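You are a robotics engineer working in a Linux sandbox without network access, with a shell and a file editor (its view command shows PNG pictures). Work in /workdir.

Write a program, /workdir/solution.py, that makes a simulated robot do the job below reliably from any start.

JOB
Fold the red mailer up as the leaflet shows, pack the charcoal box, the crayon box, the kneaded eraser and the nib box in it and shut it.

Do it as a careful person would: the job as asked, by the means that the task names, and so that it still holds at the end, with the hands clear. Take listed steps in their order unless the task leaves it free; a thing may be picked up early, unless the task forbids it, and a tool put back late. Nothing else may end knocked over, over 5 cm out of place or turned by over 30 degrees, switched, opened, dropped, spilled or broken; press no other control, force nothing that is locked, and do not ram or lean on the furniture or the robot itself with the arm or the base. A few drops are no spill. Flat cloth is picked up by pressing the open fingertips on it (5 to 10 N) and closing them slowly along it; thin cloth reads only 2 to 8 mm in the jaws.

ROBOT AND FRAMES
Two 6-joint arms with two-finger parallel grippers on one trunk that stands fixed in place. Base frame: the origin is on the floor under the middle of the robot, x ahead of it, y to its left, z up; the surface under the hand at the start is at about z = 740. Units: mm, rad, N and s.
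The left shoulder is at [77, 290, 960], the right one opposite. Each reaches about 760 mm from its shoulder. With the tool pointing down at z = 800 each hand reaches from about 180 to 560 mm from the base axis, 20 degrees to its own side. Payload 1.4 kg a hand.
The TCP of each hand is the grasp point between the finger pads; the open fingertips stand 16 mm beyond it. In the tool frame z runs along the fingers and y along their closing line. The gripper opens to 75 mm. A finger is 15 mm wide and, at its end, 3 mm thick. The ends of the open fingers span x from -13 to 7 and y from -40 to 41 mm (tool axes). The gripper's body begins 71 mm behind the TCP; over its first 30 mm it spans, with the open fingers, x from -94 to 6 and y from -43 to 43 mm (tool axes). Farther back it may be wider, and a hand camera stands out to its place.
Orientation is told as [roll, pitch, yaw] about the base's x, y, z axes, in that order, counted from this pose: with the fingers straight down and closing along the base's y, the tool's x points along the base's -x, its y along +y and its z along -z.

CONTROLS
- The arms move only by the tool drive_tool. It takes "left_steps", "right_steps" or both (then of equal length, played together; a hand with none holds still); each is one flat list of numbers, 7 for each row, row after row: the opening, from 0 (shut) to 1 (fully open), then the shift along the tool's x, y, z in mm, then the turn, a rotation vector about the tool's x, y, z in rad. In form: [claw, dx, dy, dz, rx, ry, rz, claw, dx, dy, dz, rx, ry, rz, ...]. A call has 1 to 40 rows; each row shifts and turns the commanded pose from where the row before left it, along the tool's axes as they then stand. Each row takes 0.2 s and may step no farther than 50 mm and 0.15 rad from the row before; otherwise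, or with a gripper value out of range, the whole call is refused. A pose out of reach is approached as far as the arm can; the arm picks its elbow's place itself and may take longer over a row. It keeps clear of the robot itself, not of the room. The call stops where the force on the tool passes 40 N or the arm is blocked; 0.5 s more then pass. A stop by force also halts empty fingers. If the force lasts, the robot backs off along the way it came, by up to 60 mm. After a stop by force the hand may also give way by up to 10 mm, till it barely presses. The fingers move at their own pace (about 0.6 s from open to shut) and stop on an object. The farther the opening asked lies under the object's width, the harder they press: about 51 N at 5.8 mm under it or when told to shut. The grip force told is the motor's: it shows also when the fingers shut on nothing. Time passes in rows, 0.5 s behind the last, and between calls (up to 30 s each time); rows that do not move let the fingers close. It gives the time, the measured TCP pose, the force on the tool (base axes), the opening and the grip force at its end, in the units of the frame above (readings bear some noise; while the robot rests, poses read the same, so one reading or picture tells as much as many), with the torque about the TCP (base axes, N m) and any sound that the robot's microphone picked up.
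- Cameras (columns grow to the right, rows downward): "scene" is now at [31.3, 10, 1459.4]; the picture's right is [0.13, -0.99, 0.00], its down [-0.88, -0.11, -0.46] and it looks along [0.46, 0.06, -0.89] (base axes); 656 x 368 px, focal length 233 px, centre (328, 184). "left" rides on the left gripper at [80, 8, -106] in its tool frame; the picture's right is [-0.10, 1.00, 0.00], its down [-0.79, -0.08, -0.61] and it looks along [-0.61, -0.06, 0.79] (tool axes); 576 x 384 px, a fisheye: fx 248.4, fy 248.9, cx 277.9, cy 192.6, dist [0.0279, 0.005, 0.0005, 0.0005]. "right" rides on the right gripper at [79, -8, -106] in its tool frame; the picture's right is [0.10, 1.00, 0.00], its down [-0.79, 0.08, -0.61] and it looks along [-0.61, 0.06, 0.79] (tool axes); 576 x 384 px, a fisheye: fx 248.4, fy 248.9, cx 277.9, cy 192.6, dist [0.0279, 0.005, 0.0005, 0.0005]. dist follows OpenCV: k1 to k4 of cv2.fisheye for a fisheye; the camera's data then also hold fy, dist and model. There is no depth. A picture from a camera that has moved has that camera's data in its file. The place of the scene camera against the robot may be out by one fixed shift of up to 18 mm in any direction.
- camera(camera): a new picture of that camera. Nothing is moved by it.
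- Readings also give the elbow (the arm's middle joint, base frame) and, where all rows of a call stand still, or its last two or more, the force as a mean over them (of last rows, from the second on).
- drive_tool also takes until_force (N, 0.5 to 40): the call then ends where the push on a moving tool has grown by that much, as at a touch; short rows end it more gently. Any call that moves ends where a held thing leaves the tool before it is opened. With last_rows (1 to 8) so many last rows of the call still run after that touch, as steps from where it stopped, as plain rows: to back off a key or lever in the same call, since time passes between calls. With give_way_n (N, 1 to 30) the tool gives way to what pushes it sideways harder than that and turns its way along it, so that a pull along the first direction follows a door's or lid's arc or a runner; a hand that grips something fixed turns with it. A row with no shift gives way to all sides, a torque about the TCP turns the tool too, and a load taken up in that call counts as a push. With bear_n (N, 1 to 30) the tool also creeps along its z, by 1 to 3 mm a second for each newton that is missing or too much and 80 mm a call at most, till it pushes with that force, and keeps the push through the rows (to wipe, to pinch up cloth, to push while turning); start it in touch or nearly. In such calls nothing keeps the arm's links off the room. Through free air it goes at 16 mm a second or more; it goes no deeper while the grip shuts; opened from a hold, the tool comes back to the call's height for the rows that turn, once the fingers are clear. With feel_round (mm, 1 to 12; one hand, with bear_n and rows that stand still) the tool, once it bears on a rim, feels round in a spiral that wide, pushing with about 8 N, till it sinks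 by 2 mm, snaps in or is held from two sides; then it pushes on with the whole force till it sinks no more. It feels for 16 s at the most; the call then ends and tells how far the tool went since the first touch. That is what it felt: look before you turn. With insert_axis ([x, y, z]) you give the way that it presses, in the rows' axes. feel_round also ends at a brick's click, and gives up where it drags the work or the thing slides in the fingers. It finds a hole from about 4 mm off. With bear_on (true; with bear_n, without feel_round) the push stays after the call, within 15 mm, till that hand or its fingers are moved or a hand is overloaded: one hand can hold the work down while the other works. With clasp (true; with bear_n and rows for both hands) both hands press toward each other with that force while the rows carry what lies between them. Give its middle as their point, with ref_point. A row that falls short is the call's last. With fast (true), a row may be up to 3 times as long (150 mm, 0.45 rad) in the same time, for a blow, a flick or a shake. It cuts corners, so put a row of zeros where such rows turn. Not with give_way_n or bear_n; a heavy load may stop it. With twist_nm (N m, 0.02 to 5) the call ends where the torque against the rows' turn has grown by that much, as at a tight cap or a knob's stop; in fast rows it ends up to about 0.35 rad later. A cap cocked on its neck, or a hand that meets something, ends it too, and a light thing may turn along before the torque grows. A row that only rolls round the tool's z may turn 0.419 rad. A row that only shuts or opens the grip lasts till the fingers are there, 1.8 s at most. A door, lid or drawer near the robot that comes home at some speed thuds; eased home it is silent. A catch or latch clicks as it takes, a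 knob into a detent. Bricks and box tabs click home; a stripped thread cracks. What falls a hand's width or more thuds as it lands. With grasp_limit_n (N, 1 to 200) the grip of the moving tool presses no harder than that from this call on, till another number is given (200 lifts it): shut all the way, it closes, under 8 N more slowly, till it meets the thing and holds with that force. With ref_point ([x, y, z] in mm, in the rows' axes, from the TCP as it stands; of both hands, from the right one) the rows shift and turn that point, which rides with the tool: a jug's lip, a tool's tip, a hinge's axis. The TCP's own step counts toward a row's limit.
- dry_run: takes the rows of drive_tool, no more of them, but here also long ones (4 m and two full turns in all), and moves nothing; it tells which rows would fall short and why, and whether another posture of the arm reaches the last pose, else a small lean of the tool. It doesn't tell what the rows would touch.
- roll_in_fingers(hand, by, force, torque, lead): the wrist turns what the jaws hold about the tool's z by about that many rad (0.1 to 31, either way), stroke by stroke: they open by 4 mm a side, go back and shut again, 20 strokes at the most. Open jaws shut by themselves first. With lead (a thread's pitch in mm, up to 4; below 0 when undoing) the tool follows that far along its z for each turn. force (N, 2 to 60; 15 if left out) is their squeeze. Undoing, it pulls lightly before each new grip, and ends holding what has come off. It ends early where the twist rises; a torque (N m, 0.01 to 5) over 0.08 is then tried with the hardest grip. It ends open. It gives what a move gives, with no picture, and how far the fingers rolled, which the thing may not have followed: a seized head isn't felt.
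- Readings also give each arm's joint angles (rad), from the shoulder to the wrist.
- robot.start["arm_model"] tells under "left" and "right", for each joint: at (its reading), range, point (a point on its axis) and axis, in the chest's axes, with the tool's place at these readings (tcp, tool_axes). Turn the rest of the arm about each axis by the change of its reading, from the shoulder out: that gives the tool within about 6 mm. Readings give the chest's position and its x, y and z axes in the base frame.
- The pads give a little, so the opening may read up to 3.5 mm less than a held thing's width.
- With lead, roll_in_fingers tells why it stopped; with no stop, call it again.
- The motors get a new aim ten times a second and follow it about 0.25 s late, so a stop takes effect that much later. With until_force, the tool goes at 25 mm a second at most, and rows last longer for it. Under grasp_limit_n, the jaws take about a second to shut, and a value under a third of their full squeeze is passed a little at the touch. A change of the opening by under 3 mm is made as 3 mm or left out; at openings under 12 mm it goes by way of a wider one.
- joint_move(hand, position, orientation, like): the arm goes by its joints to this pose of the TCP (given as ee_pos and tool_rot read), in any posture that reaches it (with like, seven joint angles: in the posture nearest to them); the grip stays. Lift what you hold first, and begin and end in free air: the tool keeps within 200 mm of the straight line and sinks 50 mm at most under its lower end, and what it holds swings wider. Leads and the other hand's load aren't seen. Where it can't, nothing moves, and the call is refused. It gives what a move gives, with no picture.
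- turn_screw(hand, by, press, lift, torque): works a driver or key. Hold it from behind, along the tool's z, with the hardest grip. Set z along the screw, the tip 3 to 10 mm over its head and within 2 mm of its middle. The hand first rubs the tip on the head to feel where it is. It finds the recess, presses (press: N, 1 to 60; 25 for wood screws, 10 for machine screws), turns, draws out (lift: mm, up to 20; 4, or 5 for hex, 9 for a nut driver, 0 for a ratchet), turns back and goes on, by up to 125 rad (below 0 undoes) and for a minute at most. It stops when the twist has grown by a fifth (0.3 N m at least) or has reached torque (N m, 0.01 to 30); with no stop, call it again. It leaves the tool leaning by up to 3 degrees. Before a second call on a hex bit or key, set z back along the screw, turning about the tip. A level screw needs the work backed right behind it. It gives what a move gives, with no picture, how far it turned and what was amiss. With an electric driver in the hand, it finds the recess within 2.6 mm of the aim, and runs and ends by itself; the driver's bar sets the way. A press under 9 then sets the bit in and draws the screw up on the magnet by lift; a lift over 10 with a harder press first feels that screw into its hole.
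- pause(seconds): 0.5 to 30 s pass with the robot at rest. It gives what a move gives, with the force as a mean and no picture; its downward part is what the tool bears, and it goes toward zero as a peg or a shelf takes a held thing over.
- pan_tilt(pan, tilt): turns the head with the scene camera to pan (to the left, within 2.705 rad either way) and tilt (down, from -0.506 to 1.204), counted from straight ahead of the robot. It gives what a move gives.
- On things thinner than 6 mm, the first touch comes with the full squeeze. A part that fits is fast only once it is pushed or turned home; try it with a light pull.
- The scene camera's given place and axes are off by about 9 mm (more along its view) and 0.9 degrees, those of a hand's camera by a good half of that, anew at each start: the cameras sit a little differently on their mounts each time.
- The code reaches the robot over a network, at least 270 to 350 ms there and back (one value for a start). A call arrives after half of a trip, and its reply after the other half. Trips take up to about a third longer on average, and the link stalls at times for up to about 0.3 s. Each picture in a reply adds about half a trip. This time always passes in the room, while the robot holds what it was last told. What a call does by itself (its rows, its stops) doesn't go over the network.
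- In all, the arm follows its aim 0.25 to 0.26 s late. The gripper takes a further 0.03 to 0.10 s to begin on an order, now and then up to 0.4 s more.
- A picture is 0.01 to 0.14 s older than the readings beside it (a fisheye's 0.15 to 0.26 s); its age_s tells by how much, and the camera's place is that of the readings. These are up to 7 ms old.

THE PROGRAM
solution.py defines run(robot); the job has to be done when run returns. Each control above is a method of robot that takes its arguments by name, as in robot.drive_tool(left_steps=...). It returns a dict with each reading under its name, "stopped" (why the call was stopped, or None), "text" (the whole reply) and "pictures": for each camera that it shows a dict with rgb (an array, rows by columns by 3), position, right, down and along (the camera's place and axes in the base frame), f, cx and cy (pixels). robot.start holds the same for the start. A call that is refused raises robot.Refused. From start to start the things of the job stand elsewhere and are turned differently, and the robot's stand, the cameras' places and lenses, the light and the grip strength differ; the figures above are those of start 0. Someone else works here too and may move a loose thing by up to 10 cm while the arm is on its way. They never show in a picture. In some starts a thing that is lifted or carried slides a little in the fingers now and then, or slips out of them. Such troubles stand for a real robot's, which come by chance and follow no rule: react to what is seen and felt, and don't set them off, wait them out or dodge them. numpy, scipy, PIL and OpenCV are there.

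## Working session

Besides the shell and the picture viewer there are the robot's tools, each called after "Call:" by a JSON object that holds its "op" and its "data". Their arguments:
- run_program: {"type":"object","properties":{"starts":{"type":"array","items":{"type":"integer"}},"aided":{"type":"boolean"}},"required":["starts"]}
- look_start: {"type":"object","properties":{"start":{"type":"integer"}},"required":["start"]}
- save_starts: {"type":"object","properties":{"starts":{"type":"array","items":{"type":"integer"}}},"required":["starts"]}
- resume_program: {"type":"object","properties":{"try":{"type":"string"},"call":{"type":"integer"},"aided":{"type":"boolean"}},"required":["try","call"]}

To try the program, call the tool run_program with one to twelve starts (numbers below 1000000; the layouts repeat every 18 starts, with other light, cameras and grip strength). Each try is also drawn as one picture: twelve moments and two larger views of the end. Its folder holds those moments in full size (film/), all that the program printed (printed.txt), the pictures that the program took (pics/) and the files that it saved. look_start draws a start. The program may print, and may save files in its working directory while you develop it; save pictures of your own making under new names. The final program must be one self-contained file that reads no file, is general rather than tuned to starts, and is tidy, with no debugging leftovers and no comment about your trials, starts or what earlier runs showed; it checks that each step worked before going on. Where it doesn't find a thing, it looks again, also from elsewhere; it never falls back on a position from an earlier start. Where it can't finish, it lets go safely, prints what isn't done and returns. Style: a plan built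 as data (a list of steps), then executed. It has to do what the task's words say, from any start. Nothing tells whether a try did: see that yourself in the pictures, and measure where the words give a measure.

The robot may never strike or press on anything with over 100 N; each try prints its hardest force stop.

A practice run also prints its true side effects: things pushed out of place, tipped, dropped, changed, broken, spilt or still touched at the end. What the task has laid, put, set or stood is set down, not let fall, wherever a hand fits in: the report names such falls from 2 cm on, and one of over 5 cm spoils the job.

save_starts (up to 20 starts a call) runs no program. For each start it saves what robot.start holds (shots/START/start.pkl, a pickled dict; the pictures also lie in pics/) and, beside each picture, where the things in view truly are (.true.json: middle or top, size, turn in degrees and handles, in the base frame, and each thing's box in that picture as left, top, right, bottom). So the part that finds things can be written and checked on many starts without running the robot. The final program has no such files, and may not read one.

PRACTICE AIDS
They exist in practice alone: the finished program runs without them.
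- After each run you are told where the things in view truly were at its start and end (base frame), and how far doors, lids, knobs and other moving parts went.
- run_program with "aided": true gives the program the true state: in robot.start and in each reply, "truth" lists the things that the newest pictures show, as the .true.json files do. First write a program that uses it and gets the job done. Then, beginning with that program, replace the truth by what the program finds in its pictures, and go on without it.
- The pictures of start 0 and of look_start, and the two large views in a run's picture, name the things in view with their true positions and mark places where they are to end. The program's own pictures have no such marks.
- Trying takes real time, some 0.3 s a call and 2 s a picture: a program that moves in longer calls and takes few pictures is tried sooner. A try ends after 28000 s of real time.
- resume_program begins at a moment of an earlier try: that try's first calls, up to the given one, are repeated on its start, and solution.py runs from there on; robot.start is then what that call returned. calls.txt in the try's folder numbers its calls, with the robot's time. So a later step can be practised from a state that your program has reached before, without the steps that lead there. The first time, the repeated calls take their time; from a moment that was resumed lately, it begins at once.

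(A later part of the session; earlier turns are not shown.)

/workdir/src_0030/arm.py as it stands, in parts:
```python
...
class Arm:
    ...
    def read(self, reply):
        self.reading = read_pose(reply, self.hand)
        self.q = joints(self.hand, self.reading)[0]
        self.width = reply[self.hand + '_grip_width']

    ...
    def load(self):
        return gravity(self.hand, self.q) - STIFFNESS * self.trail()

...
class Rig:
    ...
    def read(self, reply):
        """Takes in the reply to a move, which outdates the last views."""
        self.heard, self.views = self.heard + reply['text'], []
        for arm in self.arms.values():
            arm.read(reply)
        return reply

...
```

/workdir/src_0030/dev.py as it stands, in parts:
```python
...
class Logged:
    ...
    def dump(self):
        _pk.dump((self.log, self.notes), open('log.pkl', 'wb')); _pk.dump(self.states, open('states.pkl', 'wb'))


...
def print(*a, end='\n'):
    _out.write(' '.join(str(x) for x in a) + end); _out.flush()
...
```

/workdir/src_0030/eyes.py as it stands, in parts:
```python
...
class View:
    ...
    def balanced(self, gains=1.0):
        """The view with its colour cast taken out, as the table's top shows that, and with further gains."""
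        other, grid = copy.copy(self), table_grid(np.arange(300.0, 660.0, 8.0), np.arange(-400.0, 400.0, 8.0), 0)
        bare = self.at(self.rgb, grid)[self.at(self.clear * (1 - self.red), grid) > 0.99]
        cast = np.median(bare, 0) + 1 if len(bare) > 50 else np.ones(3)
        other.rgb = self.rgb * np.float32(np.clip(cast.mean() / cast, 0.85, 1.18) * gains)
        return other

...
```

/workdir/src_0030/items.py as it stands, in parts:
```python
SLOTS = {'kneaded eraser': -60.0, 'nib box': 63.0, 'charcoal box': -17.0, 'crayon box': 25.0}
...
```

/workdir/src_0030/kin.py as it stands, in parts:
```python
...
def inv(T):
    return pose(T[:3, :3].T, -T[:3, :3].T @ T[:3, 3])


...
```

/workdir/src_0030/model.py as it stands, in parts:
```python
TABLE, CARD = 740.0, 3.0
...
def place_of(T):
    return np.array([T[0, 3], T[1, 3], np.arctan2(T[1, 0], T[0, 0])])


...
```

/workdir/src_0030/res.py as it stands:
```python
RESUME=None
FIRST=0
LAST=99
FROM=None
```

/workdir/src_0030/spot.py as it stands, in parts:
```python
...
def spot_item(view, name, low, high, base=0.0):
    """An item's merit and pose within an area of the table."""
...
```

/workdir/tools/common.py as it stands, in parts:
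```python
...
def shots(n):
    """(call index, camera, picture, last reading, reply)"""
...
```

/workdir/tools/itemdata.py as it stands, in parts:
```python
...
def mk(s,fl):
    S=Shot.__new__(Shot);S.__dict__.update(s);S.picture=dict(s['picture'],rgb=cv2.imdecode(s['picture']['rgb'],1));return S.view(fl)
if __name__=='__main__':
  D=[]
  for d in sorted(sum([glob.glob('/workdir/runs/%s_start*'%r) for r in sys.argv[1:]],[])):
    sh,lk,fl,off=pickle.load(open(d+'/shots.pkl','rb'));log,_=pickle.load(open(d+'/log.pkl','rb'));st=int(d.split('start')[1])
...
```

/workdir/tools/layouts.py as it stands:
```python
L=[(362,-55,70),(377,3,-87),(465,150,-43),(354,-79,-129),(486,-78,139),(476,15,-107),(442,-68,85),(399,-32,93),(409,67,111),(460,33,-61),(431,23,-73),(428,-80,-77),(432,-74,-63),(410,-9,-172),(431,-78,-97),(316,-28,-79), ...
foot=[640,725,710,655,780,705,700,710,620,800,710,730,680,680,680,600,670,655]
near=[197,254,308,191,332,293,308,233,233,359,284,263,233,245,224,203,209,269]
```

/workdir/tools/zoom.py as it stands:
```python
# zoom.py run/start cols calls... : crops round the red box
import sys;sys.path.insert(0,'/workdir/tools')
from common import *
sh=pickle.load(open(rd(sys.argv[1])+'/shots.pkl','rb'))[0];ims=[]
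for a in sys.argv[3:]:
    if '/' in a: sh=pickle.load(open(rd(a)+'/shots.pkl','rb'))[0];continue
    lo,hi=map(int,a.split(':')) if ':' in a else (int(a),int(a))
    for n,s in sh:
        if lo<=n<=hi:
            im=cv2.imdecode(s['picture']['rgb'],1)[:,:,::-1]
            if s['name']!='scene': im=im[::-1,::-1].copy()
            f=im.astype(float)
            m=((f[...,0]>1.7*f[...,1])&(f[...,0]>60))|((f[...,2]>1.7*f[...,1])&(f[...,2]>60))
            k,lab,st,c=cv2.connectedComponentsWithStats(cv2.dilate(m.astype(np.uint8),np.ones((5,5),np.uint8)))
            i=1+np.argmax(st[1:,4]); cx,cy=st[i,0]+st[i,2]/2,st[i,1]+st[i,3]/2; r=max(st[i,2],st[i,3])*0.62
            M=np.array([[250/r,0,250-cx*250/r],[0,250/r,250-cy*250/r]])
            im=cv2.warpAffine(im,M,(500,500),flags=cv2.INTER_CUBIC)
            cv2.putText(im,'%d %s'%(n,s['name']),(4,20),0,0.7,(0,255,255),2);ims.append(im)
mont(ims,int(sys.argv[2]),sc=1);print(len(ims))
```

View /workdir/pics/t.png

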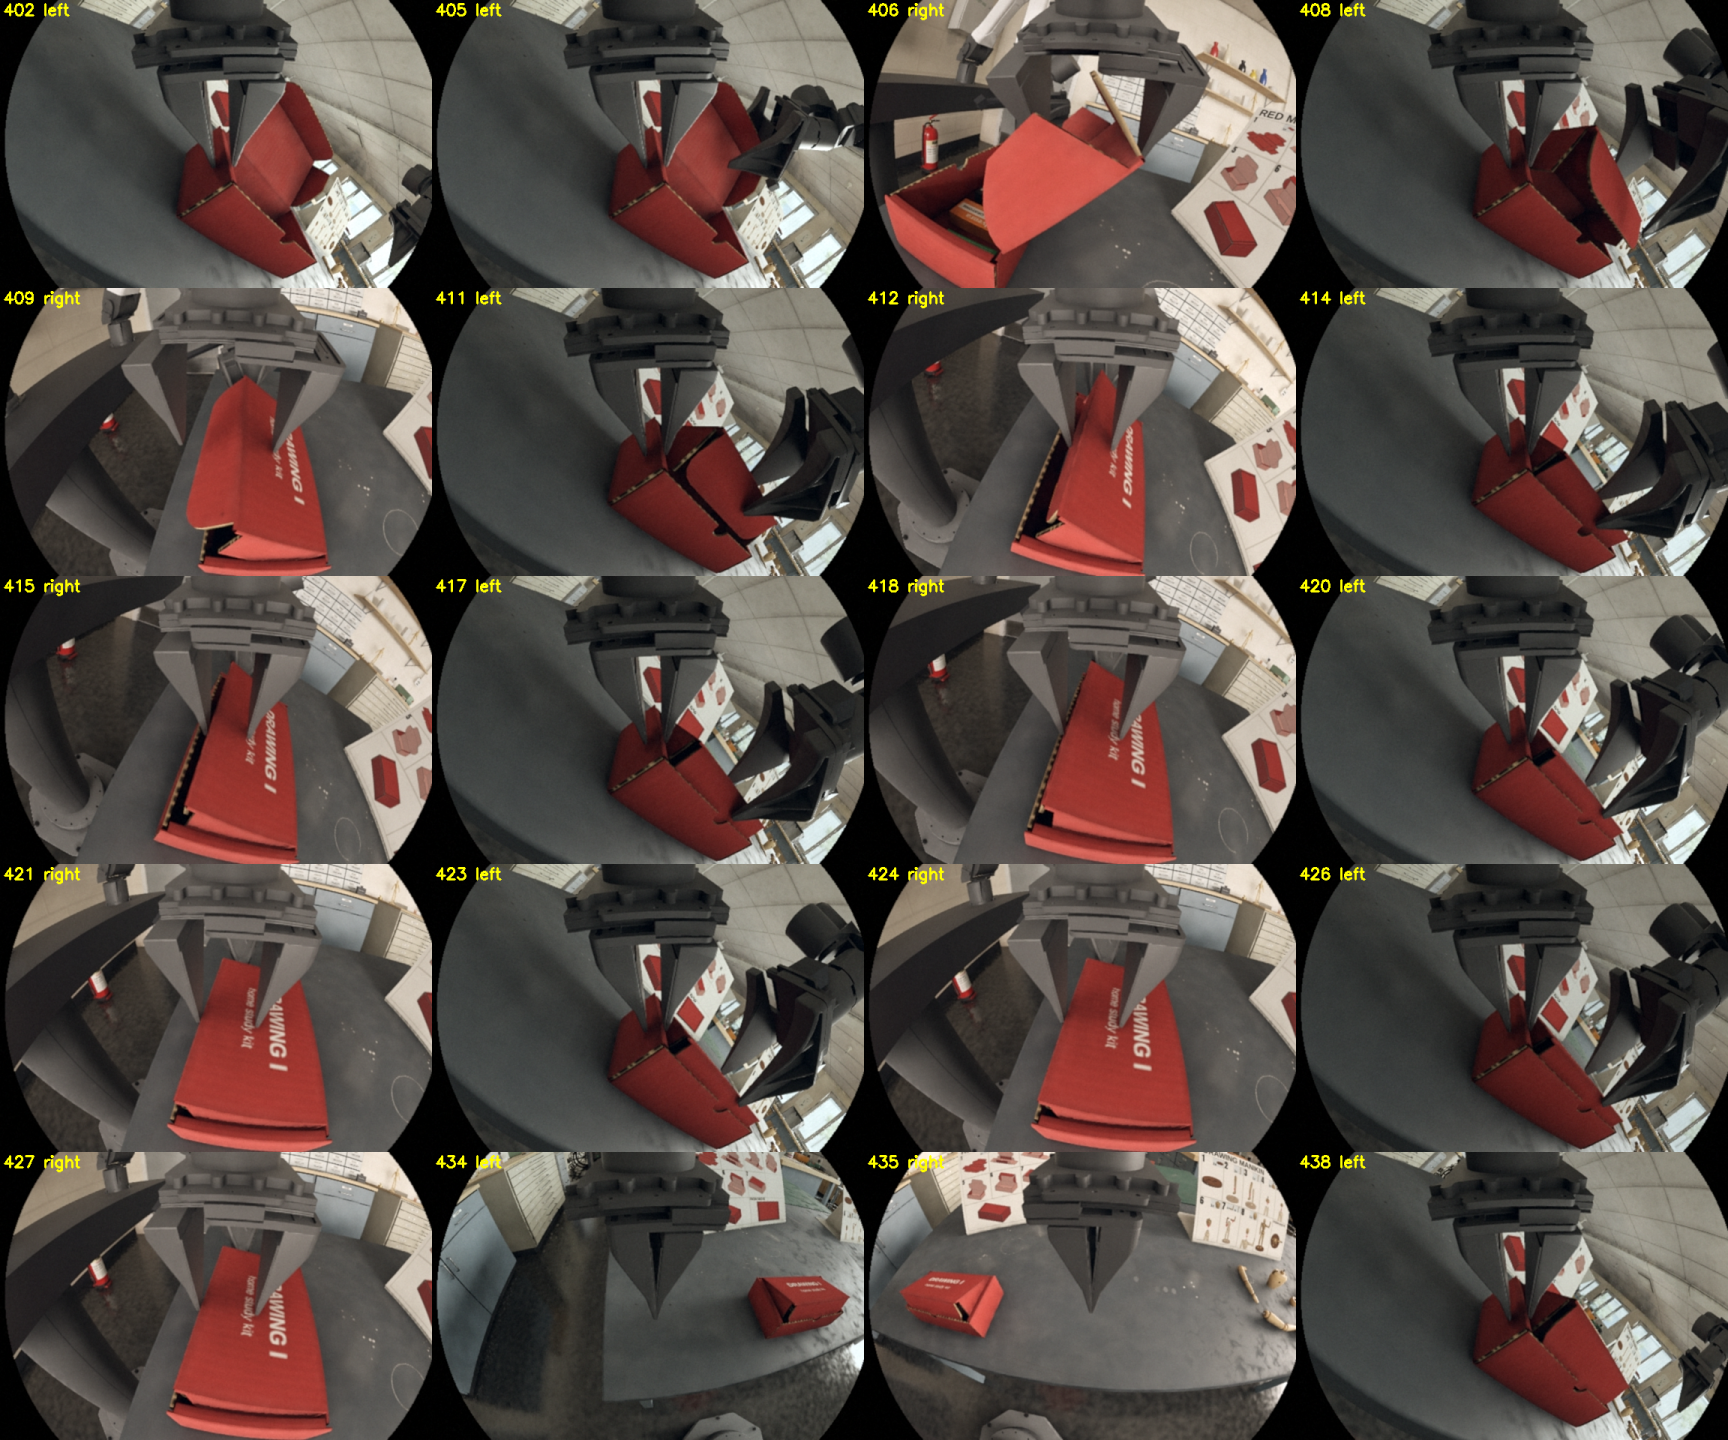

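```bash
cd /workdir; cat tools/inside.py; cat tools/packed.py; sed -n 20,70p src/spot.py; ls runs/*/shots.pkl | tail -50; python tools/zoom.py 99/42 3 346:396
```

```text
import sys;sys.path.insert(0,'/workdir/tools')
from itemdata import *
from multiprocessing import Pool
cv2.setNumThreads(1)
F='/workdir/data/inside.pkl'
if not os.path.exists(F):
  D=[];A=[]
  for d in sorted(glob.glob('/workdir/runs/09[48]_start*')):
    if not os.path.exists(d+'/shots.pkl'): continue
    sh,lk,fl,off=pickle.load(open(d+'/shots.pkl','rb'));S=pickle.load(open(d+'/states.pkl','rb'));sh=dict(sh);seen=set();log,_=pickle.load(open(d+'/log.pkl','rb'))
    for n,nv,*_ in lk[::-1]:
        x=pickle.loads(S[n])
        if nv==3 and x['step']>=20 and len(x['packed']) not in seen and x['angles']['lid']<20: seen.add(len(x['packed']));D.append((d[-2:],n,sh[n-2],fl,x['box'],x['packed']))
    for n,s in sh.items():
        if n>58 and s['name']!='scene' and s['states'][s['name']][2]>72 and log[n-1][0]=='drive_tool' and any(l[1].get('grasp_limit_n')==8 for l in log[n:n+4]):
            x=pickle.loads(S[min(k for k in S if k>n)]);c=np.array(s['picture']['position'])+150*np.array(s['picture']['along']);k=min(x['items'],key=lambda k:np.linalg.norm(x['items'][k][:3,3]-c));A.append((d[-2:],n,s,fl,k,x['items'][k]))
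  pickle.dump(D,open(F,'wb'));pickle.dump(A,open('/workdir/data/above.pkl','wb'))
D=pickle.load(open(F,'rb'));A=pickle.load(open('/workdir/data/above.pkl','rb'))
def one(a):
    (d,n,s,fl,box,packed),gains=a;v=mk(s,fl);m=box[:2,3]
    if gains[0]<0: v.rgb=v.rgb*np.float32([1.8,2.3,2.3])
    else: v=v.balanced(np.array(gains))
    return [(k,k in packed,spot_item(v,k,m-(30,75),m+(30,75),CARD)[0],d,n) for k in ITEMS]
def two(a):
    d,n,s,fl,k,P=a;v=mk(s,fl).balanced();m,p=spot_item(v,k,P[:2,3]-130,P[:2,3]+130);return k,m,np.linalg.norm(p[:2,3]-P[:2,3]),d,n
for gains in eval(sys.argv[1]):
    R=sum(Pool(2).map(one,[(x,gains) for x in D]),[]);print(gains)
    for k in ITEMS:
        t=sorted(x[2:] for x in R if x[:2]==(k,True));f=sorted(x[2:] for x in R if x[:2]==(k,False))[::-1]
        print('  ',k[:4],len(t),'true',*['%.2f(%s/%d)'%x for x in t[:4]],'| false',*['%.2f(%s/%d)'%x for x in f[:4]])
if len(sys.argv)>2:
    R=Pool(2).map(two,A)
    for k in ITEMS: print(k,*['%.2f %d(%s/%d)'%x[1:] for x in sorted(x for x in R if x[0]==k)[:4]],max(x[2] for x in R if x[0]==k))
import sys;sys.path.insert(0,'/workdir/tools')
from common import *
import re
ims=[]
for d in sorted(glob.glob('/workdir/runs/%s_*'%sys.argv[1])):
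    m=re.search(r'== (\d+) shut',open(d+'/out.txt').read())
    if not m or not os.path.exists(d+'/shots.pkl'): print('skip',d);continue
    n,s=[x for x in pickle.load(open(d+'/shots.pkl','rb'))[0] if x[1]['name']=='scene' and x[0]<=int(m[1])][-1]
    im=cv2.resize(cv2.imdecode(s['picture']['rgb'],1)[140:220,275:395,::-1],(576,384),interpolation=cv2.INTER_CUBIC)
    im=(255*(im/255.)**.7).astype(np.uint8);cv2.putText(im,d[-7:],(4,24),0,0.9,(0,255,255),2);ims.append(im)
mont(ims,4,sc=0.5)
             'charcoal box': 2.4 - np.ptp([r, g, b], axis=0) / 0.04}[name]
    return np.clip(share, 0, 1)


def stencil(points, step, n):
    """How much of each cell of a grid round the origin the hull of some points covers."""
    hull = cv2.convexHull((points[:, 1::-1] * 4 / step + 4 * n + 1.5).round().astype(np.int32))
    fine = cv2.fillConvexPoly(np.zeros((8 * n + 4, 8 * n + 4), np.float32), hull, 1)
    return cv2.resize(fine, None, fx=0.25, fy=0.25, interpolation=cv2.INTER_AREA)


def match_item(view, name, xs, ys, yaws, base, foot=0.0):
    """An item's best match on a grid of places, by its colour and white label; its foot shows shifted from its top."""
    step, size = xs[1] - xs[0], np.array([*ITEMS[name], 0])
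    n = int((np.linalg.norm(size) / 2 + np.abs(foot).max() + 10) / step)
    grid = table_grid(*[v[0] + step * np.arange(-n, len(v) + n) for v in (xs, ys)], base + ITEM_HEIGHT)
    rgb, options = view.at(view.rgb, grid), []
    white, colour, clear = np.log(rgb.min(2) + 25), tint(name, rgb), view.at(view.clear, grid)

    def mean(layer, area):
        return cv2.filter2D(layer, -1, area / area.sum())[n:-n, n:-n]
    for yaw in yaws:
        R = turn(yaw * EZ)
        label, brand, above, below = [stencil(block((-half, half), span, [0]) * size @ R.T, step, n)
                                      for half, *span in PRINT.values()]
        body, round_it = [stencil(np.vstack([top, top + foot]), step, n)
                          for top in (footprint(name, margin) @ R.T for margin in (0, 7))]
        upper, lower = mean(white, above), mean(white, below)
        contrast = (mean(white, label) - np.maximum(upper, lower) + 0.5 * (mean(white, brand) - upper)) / CONTRAST[name]
        if name == 'charcoal box':
            merit = contrast * np.minimum(mean(colour, above), mean(colour, below))
        else:
            merit = np.maximum(contrast + 0.7, 0) * (mean(colour, body - label) - mean(colour, round_it - body))
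        merit *= mean(clear, label + above + below) > 0.97
        i, j = np.unravel_index(merit.argmax(), merit.shape)
        options.append((merit[i, j], xs[i], ys[j], yaw))
    return max(options)


def spot_item(view, name, low, high, base=0.0):
    """An item's merit and pose within an area of the table."""
    xs, ys = [np.arange(a, b, 4.0) for a, b in zip(low, high)]
    merit, x, y, yaw = match_item(view, name, xs, ys, np.radians(range(0, 360, 15)), base)
    sight = view.camera[:3, 3] - (x, y, TABLE + base)
    foot = np.clip(sight * ITEM_HEIGHT / sight[2], -45, 45) * (1, 1, 0)
    for near, turns in ((np.arange(-18.0, 19, 2), range(0, 360, 10)), (np.arange(-4.0, 5), range(-6, 7, 2))):
        merit, x, y, yaw = match_item(view, name, x + near, y + near, yaw + np.radians(turns), base, foot)
    return merit, on_table(x, y, yaw) @ pose(None, base * EZ)
runs/077_start8/shots.pkl
runs/078_start13/shots.pkl
runs/078_start3/shots.pkl
runs/078_start8/shots.pkl
runs/078_start9/shots.pkl
runs/079_start13/shots.pkl
runs/079_start3/shots.pkl
runs/079_start8/shots.pkl
runs/085_start16/shots.pkl
runs/086_start9/shots.pkl
runs/087_start9/shots.pkl
runs/088_start9/shots.pkl
runs/089_start9/shots.pkl
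runs/090_start13/shots.pkl
runs/091_start13/shots.pkl
runs/092_start10/shots.pkl
runs/092_start12/shots.pkl
runs/093_start6/shots.pkl
runs/094_start24/shots.pkl
runs/094_start26/shots.pkl
runs/094_start27/shots.pkl
runs/094_start33/shots.pkl
runs/095_start6/shots.pkl
runs/096_start24/shots.pkl
runs/097_start24/shots.pkl
runs/098_start36/shots.pkl
runs/098_start37/shots.pkl
runs/098_start38/shots.pkl
runs/098_start39/shots.pkl
runs/098_start41/shots.pkl
runs/098_start43/shots.pkl
runs/098_start45/shots.pkl
runs/098_start47/shots.pkl
runs/098_start50/shots.pkl
runs/098_start51/shots.pkl
runs/098_start52/shots.pkl
runs/098_start53/shots.pkl
runs/099_start38/shots.pkl
runs/099_start40/shots.pkl
runs/099_start42/shots.pkl
runs/099_start44/shots.pkl
runs/099_start46/shots.pkl
runs/099_start48/shots.pkl
runs/099_start49/shots.pkl
runs/099_start50/shots.pkl
runs/099_start53/shots.pkl
runs/099_start54/shots.pkl
runs/099_start55/shots.pkl
runs/099_start56/shots.pkl
runs/100_start42/shots.pkl
15
```

View /workdir/pics/t.png

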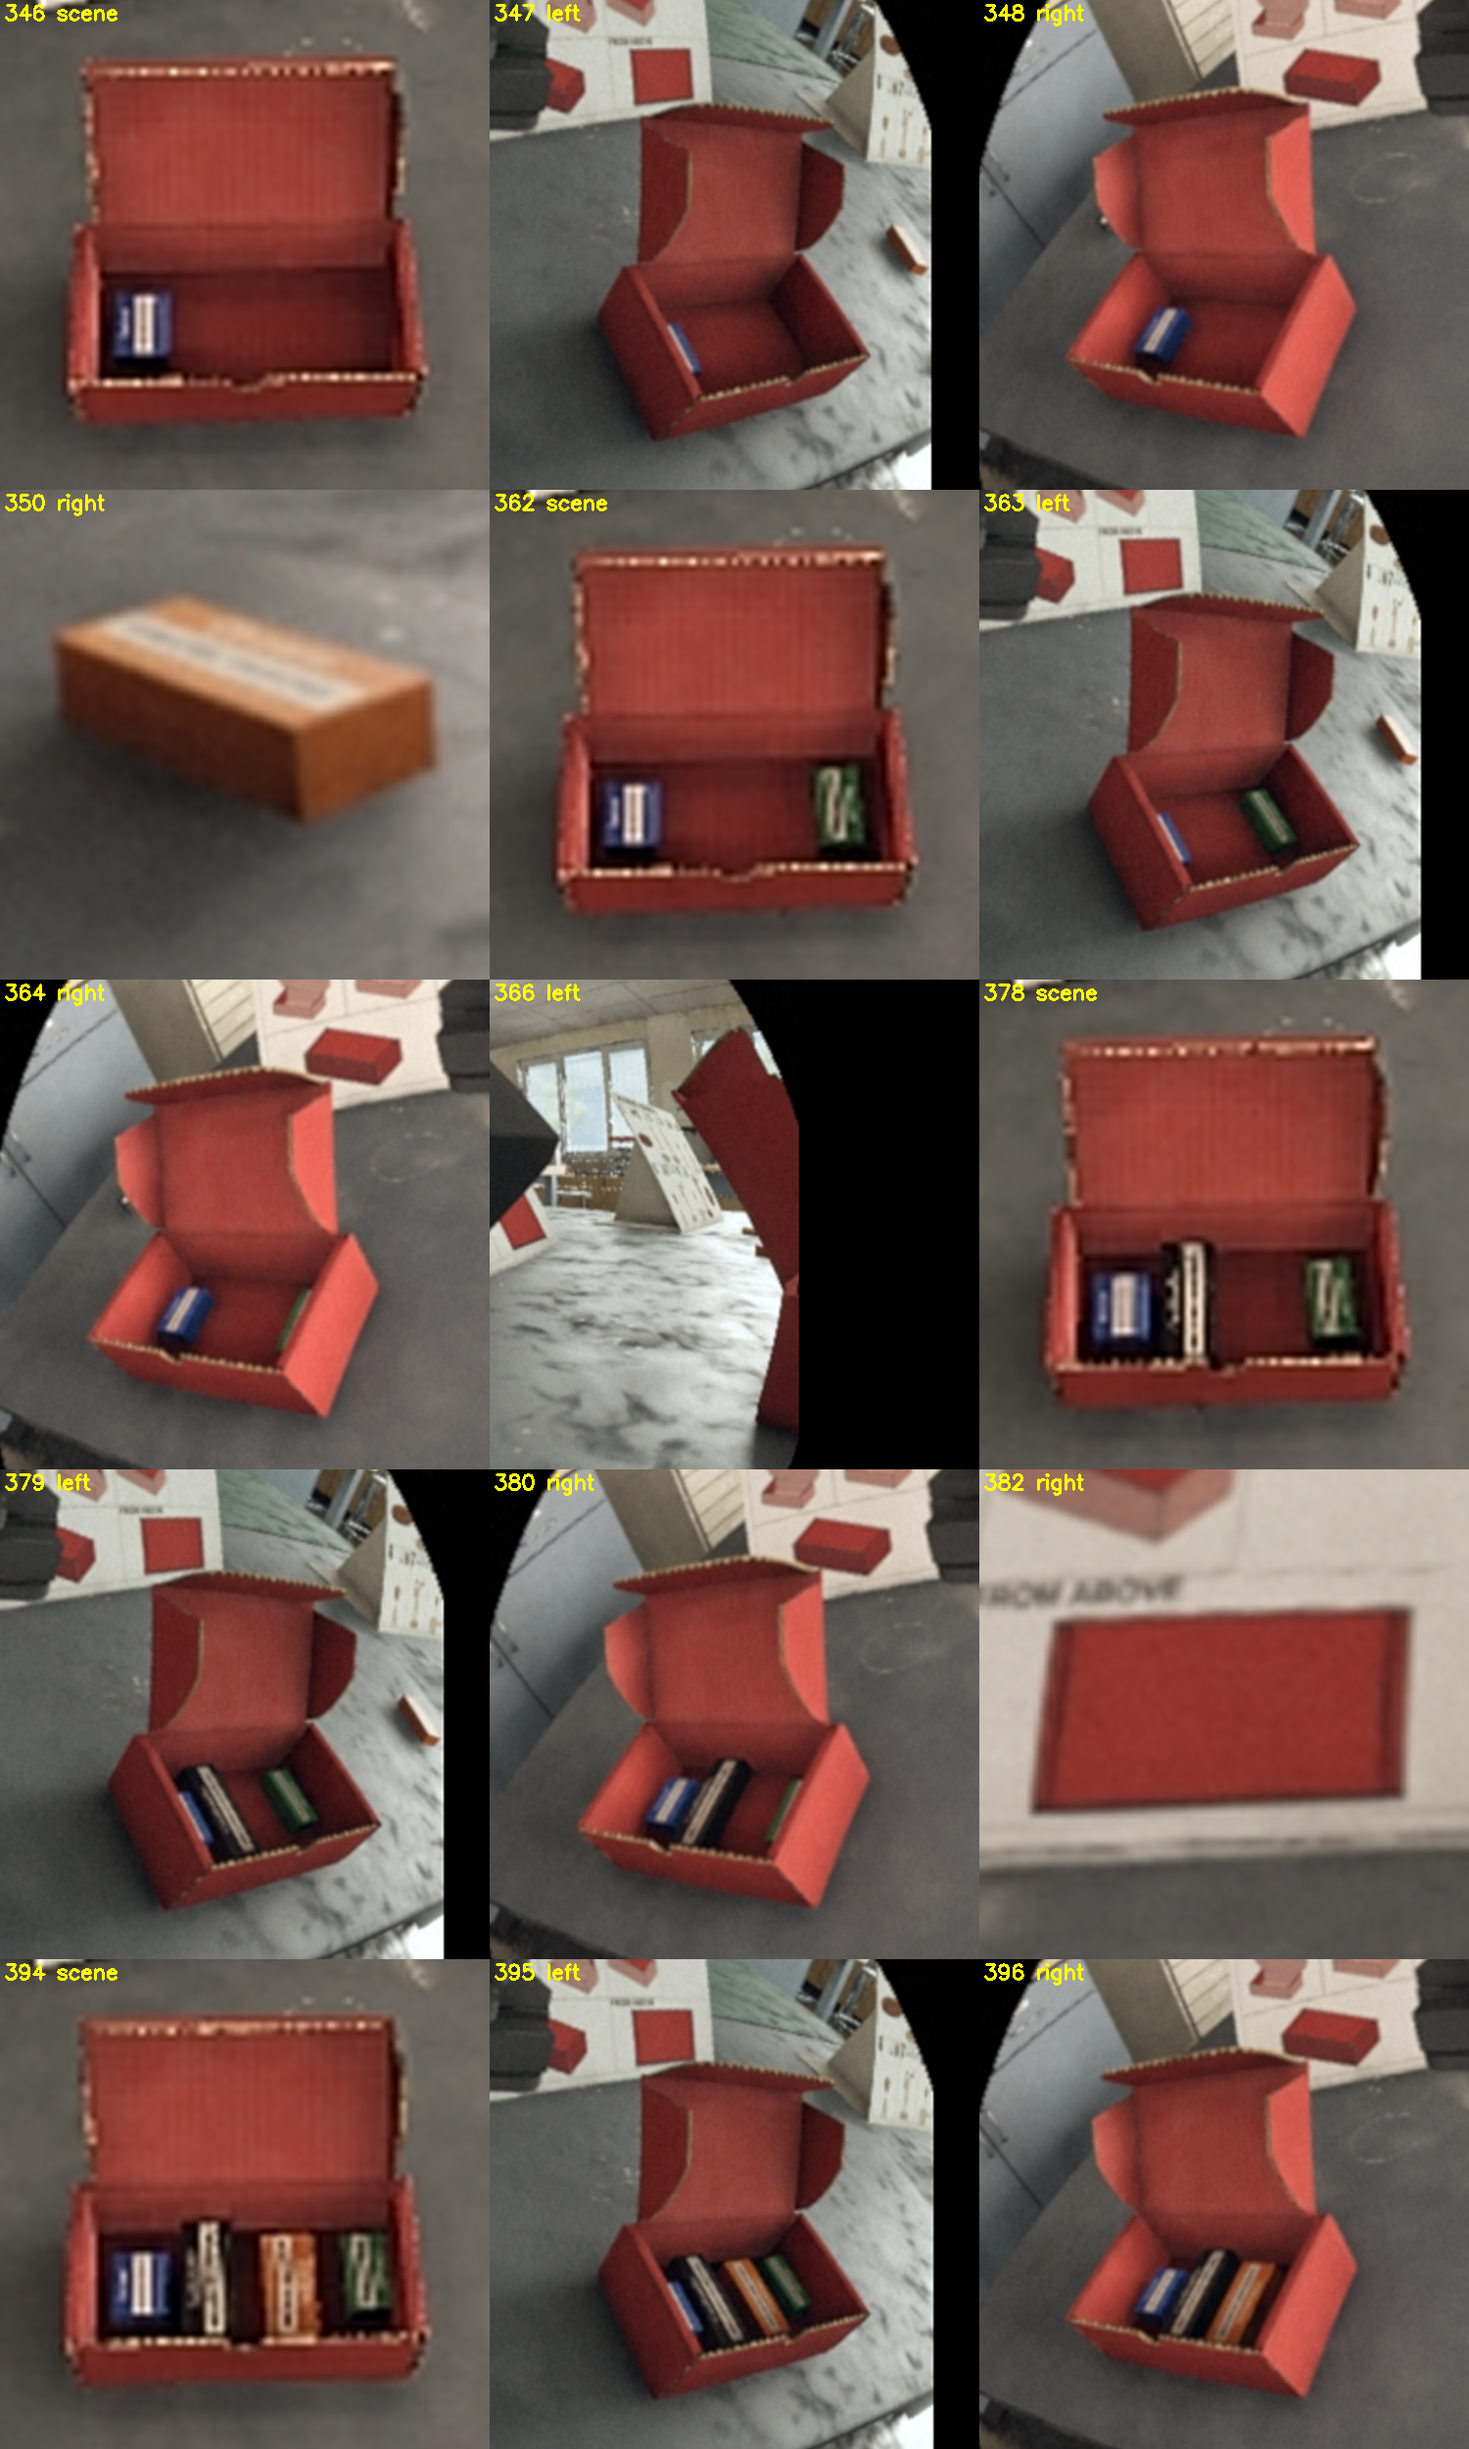

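```bash
cd /workdir; cat tools/itemdata.py; cat > tools/slots.py <<'E'
import sys;sys.path.insert(0,'/workdir/tools')
from itemdata import *
from multiprocessing import Pool
cv2.setNumThreads(1)
def data(d):
    F='/workdir/data/in_%s.pkl'%os.path.basename(d)
    if not os.path.exists(F):
        if not os.path.exists(d+'/shots.pkl'): return []
        sh,lk,fl,off=pickle.load(open(d+'/shots.pkl','rb'));S=pickle.load(open(d+'/states.pkl','rb'));sh=dict(sh);seen=set();D=[]
        for n,nv,*_ in lk[::-1]:
            x=pickle.loads(S[n])
            if nv==3 and x['step']>=20 and len(x['packed']) not in seen and x['angles']['lid']<20 and x['packed']: seen.add(len(x['packed']));D.append((n,[sh[n-2],sh[n-1],sh[n]],fl,x['box'],x['packed'],x['angles']))
        pickle.dump(D[::-1],open(F,'wb'))
    return pickle.load(open(F,'rb'))
def one(d):
    out={k:[] for k in SLOTS}
    for n,s,fl,box,packed,ang in data(d):
        v=mk(s[0],fl).balanced((1.8,2.3,2.3));m=box[:2,3]
        for k in packed:
            me,p=spot_item(v,k,m-(30,75),m+(30,75),CARD);x,y,a=place_of(inv(box)@p);out[k].append((x,y,np.degrees(a)%180-90,me))
    return d,out
if __name__=='__main__':
  for d,out in Pool(2).map(one,sorted(sum((glob.glob('/workdir/runs/%s_start*'%a) for a in sys.argv[1:]),[]))):
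    if out['nib box']: print(d[-11:].replace('start',''),' | '.join(k[:2]+' '+'>'.join('%.0f'%v[0] for v in o)+' y%.0f a%.0f'%o[-1][1:3] for k,o in sorted(out.items(),key=lambda t:SLOTS[t[0]]) if o))
E
python tools/slots.py 094 098 099
```

```text
import sys;sys.path.insert(0,'/workdir/tools')
from common import *
use(globals(),'kin','cam','model','calib','shape','eyes','track','spot')
from layouts import foot,near
def mk(s,fl):
    S=Shot.__new__(Shot);S.__dict__.update(s);S.picture=dict(s['picture'],rgb=cv2.imdecode(s['picture']['rgb'],1));return S.view(fl)
if __name__=='__main__':
  D=[]
  for d in sorted(sum([glob.glob('/workdir/runs/%s_start*'%r) for r in sys.argv[1:]],[])):
    sh,lk,fl,off=pickle.load(open(d+'/shots.pkl','rb'));log,_=pickle.load(open(d+'/log.pkl','rb'));st=int(d.split('start')[1])
    ends=[n for n,nv,*_ in lk if nv==3];ends=ends[:1]+ends[3:4]+ends[-6:-5]
    for n,s in sh:
        if n<58 or n>=len(log): continue
        above=s['name']!='scene' and s['states'][s['name']][2]>72 and log[n-1][0]=='drive_tool' and any('grasp_limit_n' in l[1] and l[1]['grasp_limit_n']==8 for l in log[n:n+5])
        if not(above or n==58 or any(e-3<n<=e for e in ends)): continue
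        T={t['name']:off@on_table(*t['centre'][:2],np.radians(t['yaw'])) for t in log[n][2].get('truth',[]) if t['name'] in ITEMS and t['centre'][2]<749.5}
        if above and T:
            v=mk(s,fl);k=min(T,key=lambda k:np.linalg.norm(v.pixels(T[k][None,:3,3])[0]-(278,130)));T={k:T[k]}
        D.append((d[-11:],n,'above' if above else 'scene' if s['name']=='scene' else 'home',s,fl,T,near[st%18],foot[st%18]))
  pickle.dump(D,open('/tmp/items.pkl','wb'));print(len(D),Counter(x[2] for x in D))multiprocessing.pool.RemoteTraceback: 
"""
Traceback (most recent call last):
  File "/workdir/tools/slots.py", line 16, in one
    out={k:[] for k in SLOTS}
                       ^^^^^
NameError: name 'SLOTS' is not defined
"""

The above exception was the direct cause of the following exception:

Traceback (most recent call last):
  File "/workdir/tools/slots.py", line 23, in <module>
    for d,out in Pool(2).map(one,sorted(sum((glob.glob('/workdir/runs/%s_start*'%a) for a in sys.argv[1:]),[]))):
                 ~~~~~~~~~~~^^^^^^^^^^^^^^^^^^^^^^^^^^^^^^^^^^^^^^^^^^^^^^^^^^^^^^^^^^^^^^^^^^^^^^^^^^^^^^^^^^^^
NameError: name 'SLOTS' is not defined
```

```bash
cd /workdir; sed -i "s/^cv2.setNumThreads(1)/cv2.setNumThreads(1);SLOTS={'kneaded eraser': -60.0, 'nib box': 63.0, 'charcoal box': -17.0, 'crayon box': 25.0}/" tools/slots.py; python tools/slots.py 094 098 099; grep -n "def tool" -A12 src/*.py | grep -v res.py | head -30; cat src/flap.py | head -40
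```

```text
094_24 kn -65>-64>-65>-64 y2 a-1 | ch -21>-19 y4 a1 | cr 26 y4 a1 | ni 64>63>64 y7 a-3
094_26 kn -61>-61>-61>-61 y2 a-1 | ch -19>-18 y4 a1 | cr 25 y6 a1 | ni 65>65>64 y6 a1
094_27 kn -64>-64>-63>-64 y5 a-1 | ch -18>-16 y6 a1 | cr 22 y5 a-1 | ni 65>65>64 y4 a1
098_36 kn -62>-62>-61>-62 y5 a-0 | ch -21>-20 y4 a-0 | cr 26 y4 a9 | ni 68>69>64 y3 a-0
098_37 kn -61>-61>-60>-60 y6 a-1 | ch -18>-18 y3 a-3 | cr 28 y4 a1 | ni 64>64>64 y1 a1
098_38 kn -61>-61>-61 y6 a-1 | ch -18 y5 a-1 | ni 65>65 y-1 a1
098_39 kn -61>-61>-61>-61 y5 a-1 | ch -17>-17 y4 a1 | cr 25 y7 a5 | ni 63>63>63 y5 a1
098_41 kn -60>-60>-59>-59 y3 a-2 | ch -19>-18 y5 a0 | cr 25 y3 a2 | ni 65>65>65 y2 a2
098_43 kn -61>-61>-60>-60 y5 a-1 | ch -17>-17 y6 a-1 | cr 22 y4 a-1 | ni 66>63>63 y7 a-3
098_45 kn -61>-61>-60>-59 y3 a-3 | ch -18>-18 y6 a-1 | cr 26 y5 a5 | ni 63>63>63 y5 a-1
098_47 kn -61>-61>-60>-60 y5 a-1 | ch -18>-16 y5 a1 | cr 25 y5 a3 | ni 65>65>63 y1 a-1
098_50 kn -59>-59>-59>-58 y7 a-3 | ch -18>-16 y7 a-1 | cr 25 y5 a1 | ni 63>63>64 y6 a-1
098_51 kn -63>-63>-63>-62 y5 a-2 | ch -18>-18 y5 a0 | cr 26 y5 a4 | ni 67>67>66 y5 a2
098_52 kn -61>-61>-61>-61 y4 a-1 | ch -17>-17 y7 a-1 | cr 28 y4 a3 | ni 63>63>67 y7 a3
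099_38 kn -61>-61>-61>-57 y6 a-1 | ch -18>-18 y4 a1 | cr 28 y0 a3 | ni 66>66>68 y-1 a3
099_40 kn -61>-61>-61>-61 y5 a-0 | ch -19>-17 y7 a-0 | cr 21 y5 a-0 | ni 67>67>64 y5 a-0
099_42 kn -63>-63>-58>-63 y4 a-2 | ch -23>-22 y6 a2 | cr 28 y3 a2 | ni 63>64>74 y8 a2
099_44 kn -61>-61>-61>-61 y4 a-1 | ch -17>-16 y4 a-1 | cr 27 y5 a1 | ni 64>64>66 y5 a3
099_46 kn -63>-63>-62>-63 y6 a-1 | ch -17>-17 y5 a-0 | cr 24 y3 a5 | ni 65>63>62 y6 a2
099_48 kn -62>-62>-62>-62 y5 a-1 | ch -19>-19 y6 a-1 | cr 25 y5 a-1 | ni 63>63>62 y5 a3
099_49 kn -62>-62>-62>-61 y3 a-2 | ch -21>-19 y4 a0 | cr 27 y2 a0 | ni 65>66>66 y4 a1
099_50 kn -59>-59>-54>-58 y9 a-4 | ch -18>-17 y7 a0 | cr 26 y4 a3 | ni 63>63>63 y4 a-2
099_53 kn -61>-61>-60>-60 y5 a-1 | ch -16>-15 y5 a1 | cr 23 y4 a20 | ni 66>66>64 y3 a-1
099_54 kn -60>-60>-59>-59 y3 a-5 | ch -19>-18 y6 a-2 | cr 28 y4 a2 | ni 65>64>66 y8 a4
099_55 kn -62>-62>-61>-62 y6 a-4 | ch -18>-18 y2 a2 | cr 25 y5 a2 | ni 67>67>65 y2 a2
099_56 kn -61>-61>-61>-62 y5 a-0 | ch -18>-18 y4 a-0 | cr 28 y4 a-0 | ni 68>68>66 y6 a4
src/flap.py:10:def tool(back, camera, lean=0.0):
src/flap.py-11-    """Tool axes with the wrist toward back, then leaned toward the side that the camera is on."""
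src/flap.py-12-    z = -swung(back, camera, lean)
src/flap.py-13-    y = unit(np.cross(z, camera))
src/flap.py-14-    return np.column_stack([np.cross(y, z), y, z])
src/flap.py-15-
src/flap.py-16-
src/flap.py-17-def fingertip(R, toward, opening, outside=0.0):
src/flap.py-18-    """The tool point at the corner of the finger that lies toward a direction."""
src/flap.py-19-    return CORNER + (opening / 2 + outside) * np.sign(R[:, 1] @ toward) * EY
src/flap.py-20-
src/flap.py-21-
src/flap.py-22-def ease(hand, T):
--
src/flap.py:57:    def tool(self, angle):
src/flap.py-58-        return tool(self.along(angle), self.camera, self.lean)
src/flap.py-59-
src/flap.py-60-    def way(self, angle, depth, opening=0.0, press=0.0, torque=0.0):
src/flap.py-61-        lever = (self.length - depth) * self.along(angle)
src/flap.py-62-        return Way(self.tool(angle), self.hinge + lever, opening, -press * EZ, CORNER,
src/flap.py-63-                   torque * self.axis + press * np.cross(lever, EZ))
src/flap.py-64-
src/flap.py-65-    def ease(self, box, angles, depth=15.0):
src/flap.py-66-        return min(ease(self.hand, box @ self.way(angle, depth).pose) for angle in angles)
src/flap.py-67-
src/flap.py-68-    def ways_to_take(self):
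src/flap.py-69-        edge = self.hinge + self.length * self.out
CORNER = TIP + 6.0 * EX
MIDDLE = np.array([0.0, 35.0, 0.0])
PINCH_ANGLE, SLIDE_ANGLE = 42.0, 70.0


def swung(a, b, degrees):
    return np.cos(np.radians(degrees)) * np.asarray(a) + np.sin(np.radians(degrees)) * np.asarray(b)


def tool(back, camera, lean=0.0):
    """Tool axes with the wrist toward back, then leaned toward the side that the camera is on."""
    z = -swung(back, camera, lean)
    y = unit(np.cross(z, camera))
    return np.column_stack([np.cross(y, z), y, z])


def fingertip(R, toward, opening, outside=0.0):
    """The tool point at the corner of the finger that lies toward a direction."""
    return CORNER + (opening / 2 + outside) * np.sign(R[:, 1] @ toward) * EY


def ease(hand, T):
    """How well an arm holds a pose: the room in its joints, and between its wrist and the stand's plate."""
    q, room = joints(hand, T)
    _, axes, at = chain(hand, q)
    balls = np.array([at[3], (at[2] + at[3]) / 2, at[4] + 60 * SIDE[hand] * axes[4], at[4],
                      *apply(T, [(85, 0, -120), (-70, 0, -85)])])
    gap = np.hypot(np.maximum(balls[:, 0] - 150, 0), np.maximum(balls[:, 2] - 895, 0))
    return min(room, (gap - [52, 46, 46, 36, 27, 46]).min() / 100)


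def placed(x, y, degrees):
    """The box's pose with the blank's middle at x, y, turned from where the lid points straight ahead."""
    return on_table(x, y, np.radians(degrees - 90)) @ pose(None, -MIDDLE)


def slide(start, end, haste=2.5):
    """Poses of the box on its way from one to another, turning about the blank's middle."""
    a, b = apply(start, MIDDLE), apply(end, MIDDLE)
    spin = rotvec(end[:3, :3] @ start[:3, :3].T)
```

```bash
cd /workdir; cat > /tmp/a.py <<'E'
import sys;sys.path.insert(0,'tools')
from common import *
import re
for r in sys.argv[1:]:
  d,log,notes=load(r);n=int(re.search(r'== (\d+) pack the cray',open(d+'/out.txt').read())[1]);print(r)
  for i in range(n,n+14):
    x=log[i][2]
    if 'right_ee_pos' in x:
        h='right' if 'right_steps' in log[i][1] else 'left';s=log[i][1].get(h+'_steps',[])
        print(i,log[i][0][:5],h,x[h+'_ee_pos'],x[h+'_tool_rot'],x[h+'_force'],x[h+'_grip_width'],x[h+'_grasp_force'],len(s)//7,round(s[-7]*75,1) if s else '')
E
python /tmp/a.py 99/42 99/48 98/52
```

```text
99/42
381 drive right [496.3, -436.3, 796.7] [-0.007, -0.627, -0.349] [0.8, 0.1, 0.8] 75.0 0.0 14 75.0
383 drive right [497.6, -433.2, 749.2] [-0.007, -0.623, -0.347] [0.4, -0.6, 1.3] 52.1 0.1 7 52.0
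384 drive right [498.2, -432.5, 748.1] [-0.003, -0.63, -0.351] [-0.7, -1.1, 1.7] 29.8 6.9 8 0.0
385 drive right [497.3, -432.2, 772.2] [-0.003, -0.623, -0.349] [0.8, 0.3, -2.5] 29.8 6.8 2 0.0
386 drive right [376.8, -177.0, 783.2] [-0.15, -0.651, 0.047] [0.5, 0.5, -2.0] 29.8 7.2 10 0.0
387 drive right [380.2, -41.9, 824.7] [-0.166, -0.808, 0.078] [-2.2, -3.7, 0.6] 29.8 7.1 8 0.0
388 drive right [412.8, -40.9, 775.2] [-0.159, -0.738, 0.059] [-2.3, -2.8, 1.4] 29.8 7.0 7 0.0
389 drive right [413.4, -40.3, 760.0] [-0.154, -0.667, 0.049] [0.4, 0.5, 1.1] 29.8 6.7 5 0.0
390 drive right [414.1, -37.2, 782.3] [-0.144, -0.674, 0.042] [-0.3, 0.4, -2.1] 34.8 0.2 5 34.8
391 drive right [374.2, -164.1, 825.7] [-0.149, -0.801, 0.058] [-0.5, -0.8, -0.1] 34.8 0.2 9 34.8
392 drive right [331.2, -307.6, 917.6] [-0.047, 0.066, -0.073] [-2.3, 0.1, -1.1] 0.0 45.5 11 0.0
393 joint left [336.7, 294.6, 916.3] [-0.044, 0.038, 0.021] [-2.2, -1.1, -0.6] 0.0 42.1 0 
99/48
434 drive right [409.1, -388.5, 802.7] [-0.049, -0.661, 0.014] [1.1, 0.2, 2.3] 75.0 0.0 14 75.0
436 drive right [408.0, -387.7, 757.0] [-0.051, -0.66, 0.017] [0.6, -0.2, 2.2] 52.0 0.1 7 52.0
437 drive right [408.1, -387.2, 756.4] [-0.049, -0.661, 0.019] [-1.1, 1.0, 1.0] 29.8 7.2 8 0.0
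438 drive right [410.4, -387.6, 780.1] [-0.051, -0.661, 0.019] [-0.1, 0.2, -2.3] 29.8 6.9 2 0.0
439 drive right [385.4, -168.8, 789.6] [-0.164, -0.674, 0.105] [-1.4, -2.4, -0.3] 29.8 6.9 10 0.0
440 drive right [388.8, -28.4, 832.4] [-0.18, -0.82, 0.133] [-0.9, -2.6, 0.2] 29.8 7.2 8 0.0
441 drive right [418.5, -30.6, 781.1] [-0.173, -0.754, 0.112] [-2.0, -2.4, 1.7] 29.8 6.6 7 0.0
442 drive right [422.4, -29.9, 767.8] [-0.154, -0.695, 0.094] [-0.1, 0.0, 0.8] 29.8 7.1 5 0.0
443 drive right [423.9, -26.4, 790.2] [-0.145, -0.695, 0.089] [-0.8, -1.3, -1.2] 34.8 0.1 5 34.8
444 drive right [381.0, -156.3, 832.5] [-0.183, -0.822, 0.122] [2.5, 1.6, -0.7] 34.8 0.1 9 34.8
445 drive right [345.6, -309.4, 915.9] [-0.031, 0.017, 0.01] [-1.8, -0.4, -1.0] 0.0 43.6 12 0.0
446 joint left [354.4, 295.5, 916.3] [-0.025, -0.052, -0.016] [-3.5, -0.3, -0.8] 0.0 42.3 0 
98/52
452 drive right [501.1, -311.6, 800.1] [-0.04, -0.658, 0.543] [0.1, 0.9, 1.8] 75.1 0.1 15 75.0
454 drive right [501.6, -309.1, 755.5] [-0.04, -0.652, 0.584] [0.1, -0.1, 2.3] 51.9 0.1 7 52.0
455 drive right [502.2, -308.5, 755.2] [-0.039, -0.658, 0.587] [-0.2, 0.8, 1.6] 29.9 6.2 8 0.0
456 drive right [502.5, -308.7, 777.4] [-0.033, -0.653, 0.583] [-1.2, 0.4, -2.3] 29.9 6.5 2 0.0
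457 drive right [384.7, -173.3, 786.6] [-0.194, -0.651, 0.147] [1.3, 0.6, -0.1] 29.9 6.4 10 0.0
458 drive right [392.1, -34.1, 826.3] [-0.232, -0.785, 0.182] [-1.9, -3.7, -0.6] 29.9 6.3 8 0.0
459 drive right [420.7, -38.9, 776.4] [-0.209, -0.724, 0.15] [-2.0, -1.8, 0.8] 29.9 6.5 7 0.0
460 drive right [421.5, -40.0, 762.5] [-0.203, -0.656, 0.138] [-1.0, -2.0, 1.9] 29.9 6.8 5 0.0
461 drive right [423.4, -33.6, 784.1] [-0.185, -0.662, 0.126] [0.7, -0.6, -2.3] 34.8 0.1 5 34.9
462 drive right [381.3, -160.6, 829.8] [-0.225, -0.797, 0.171] [0.1, -0.7, -0.1] 34.8 0.1 9 34.9
463 drive right [344.4, -307.2, 916.5] [-0.011, 0.033, 0.054] [-3.2, -0.3, -0.9] 0.0 42.6 12 0.0
464 joint left [348.6, 296.1, 916.2] [0.009, -0.059, 0.052] [-2.8, -0.6, -1.3] 0.0 42.4 0 
```

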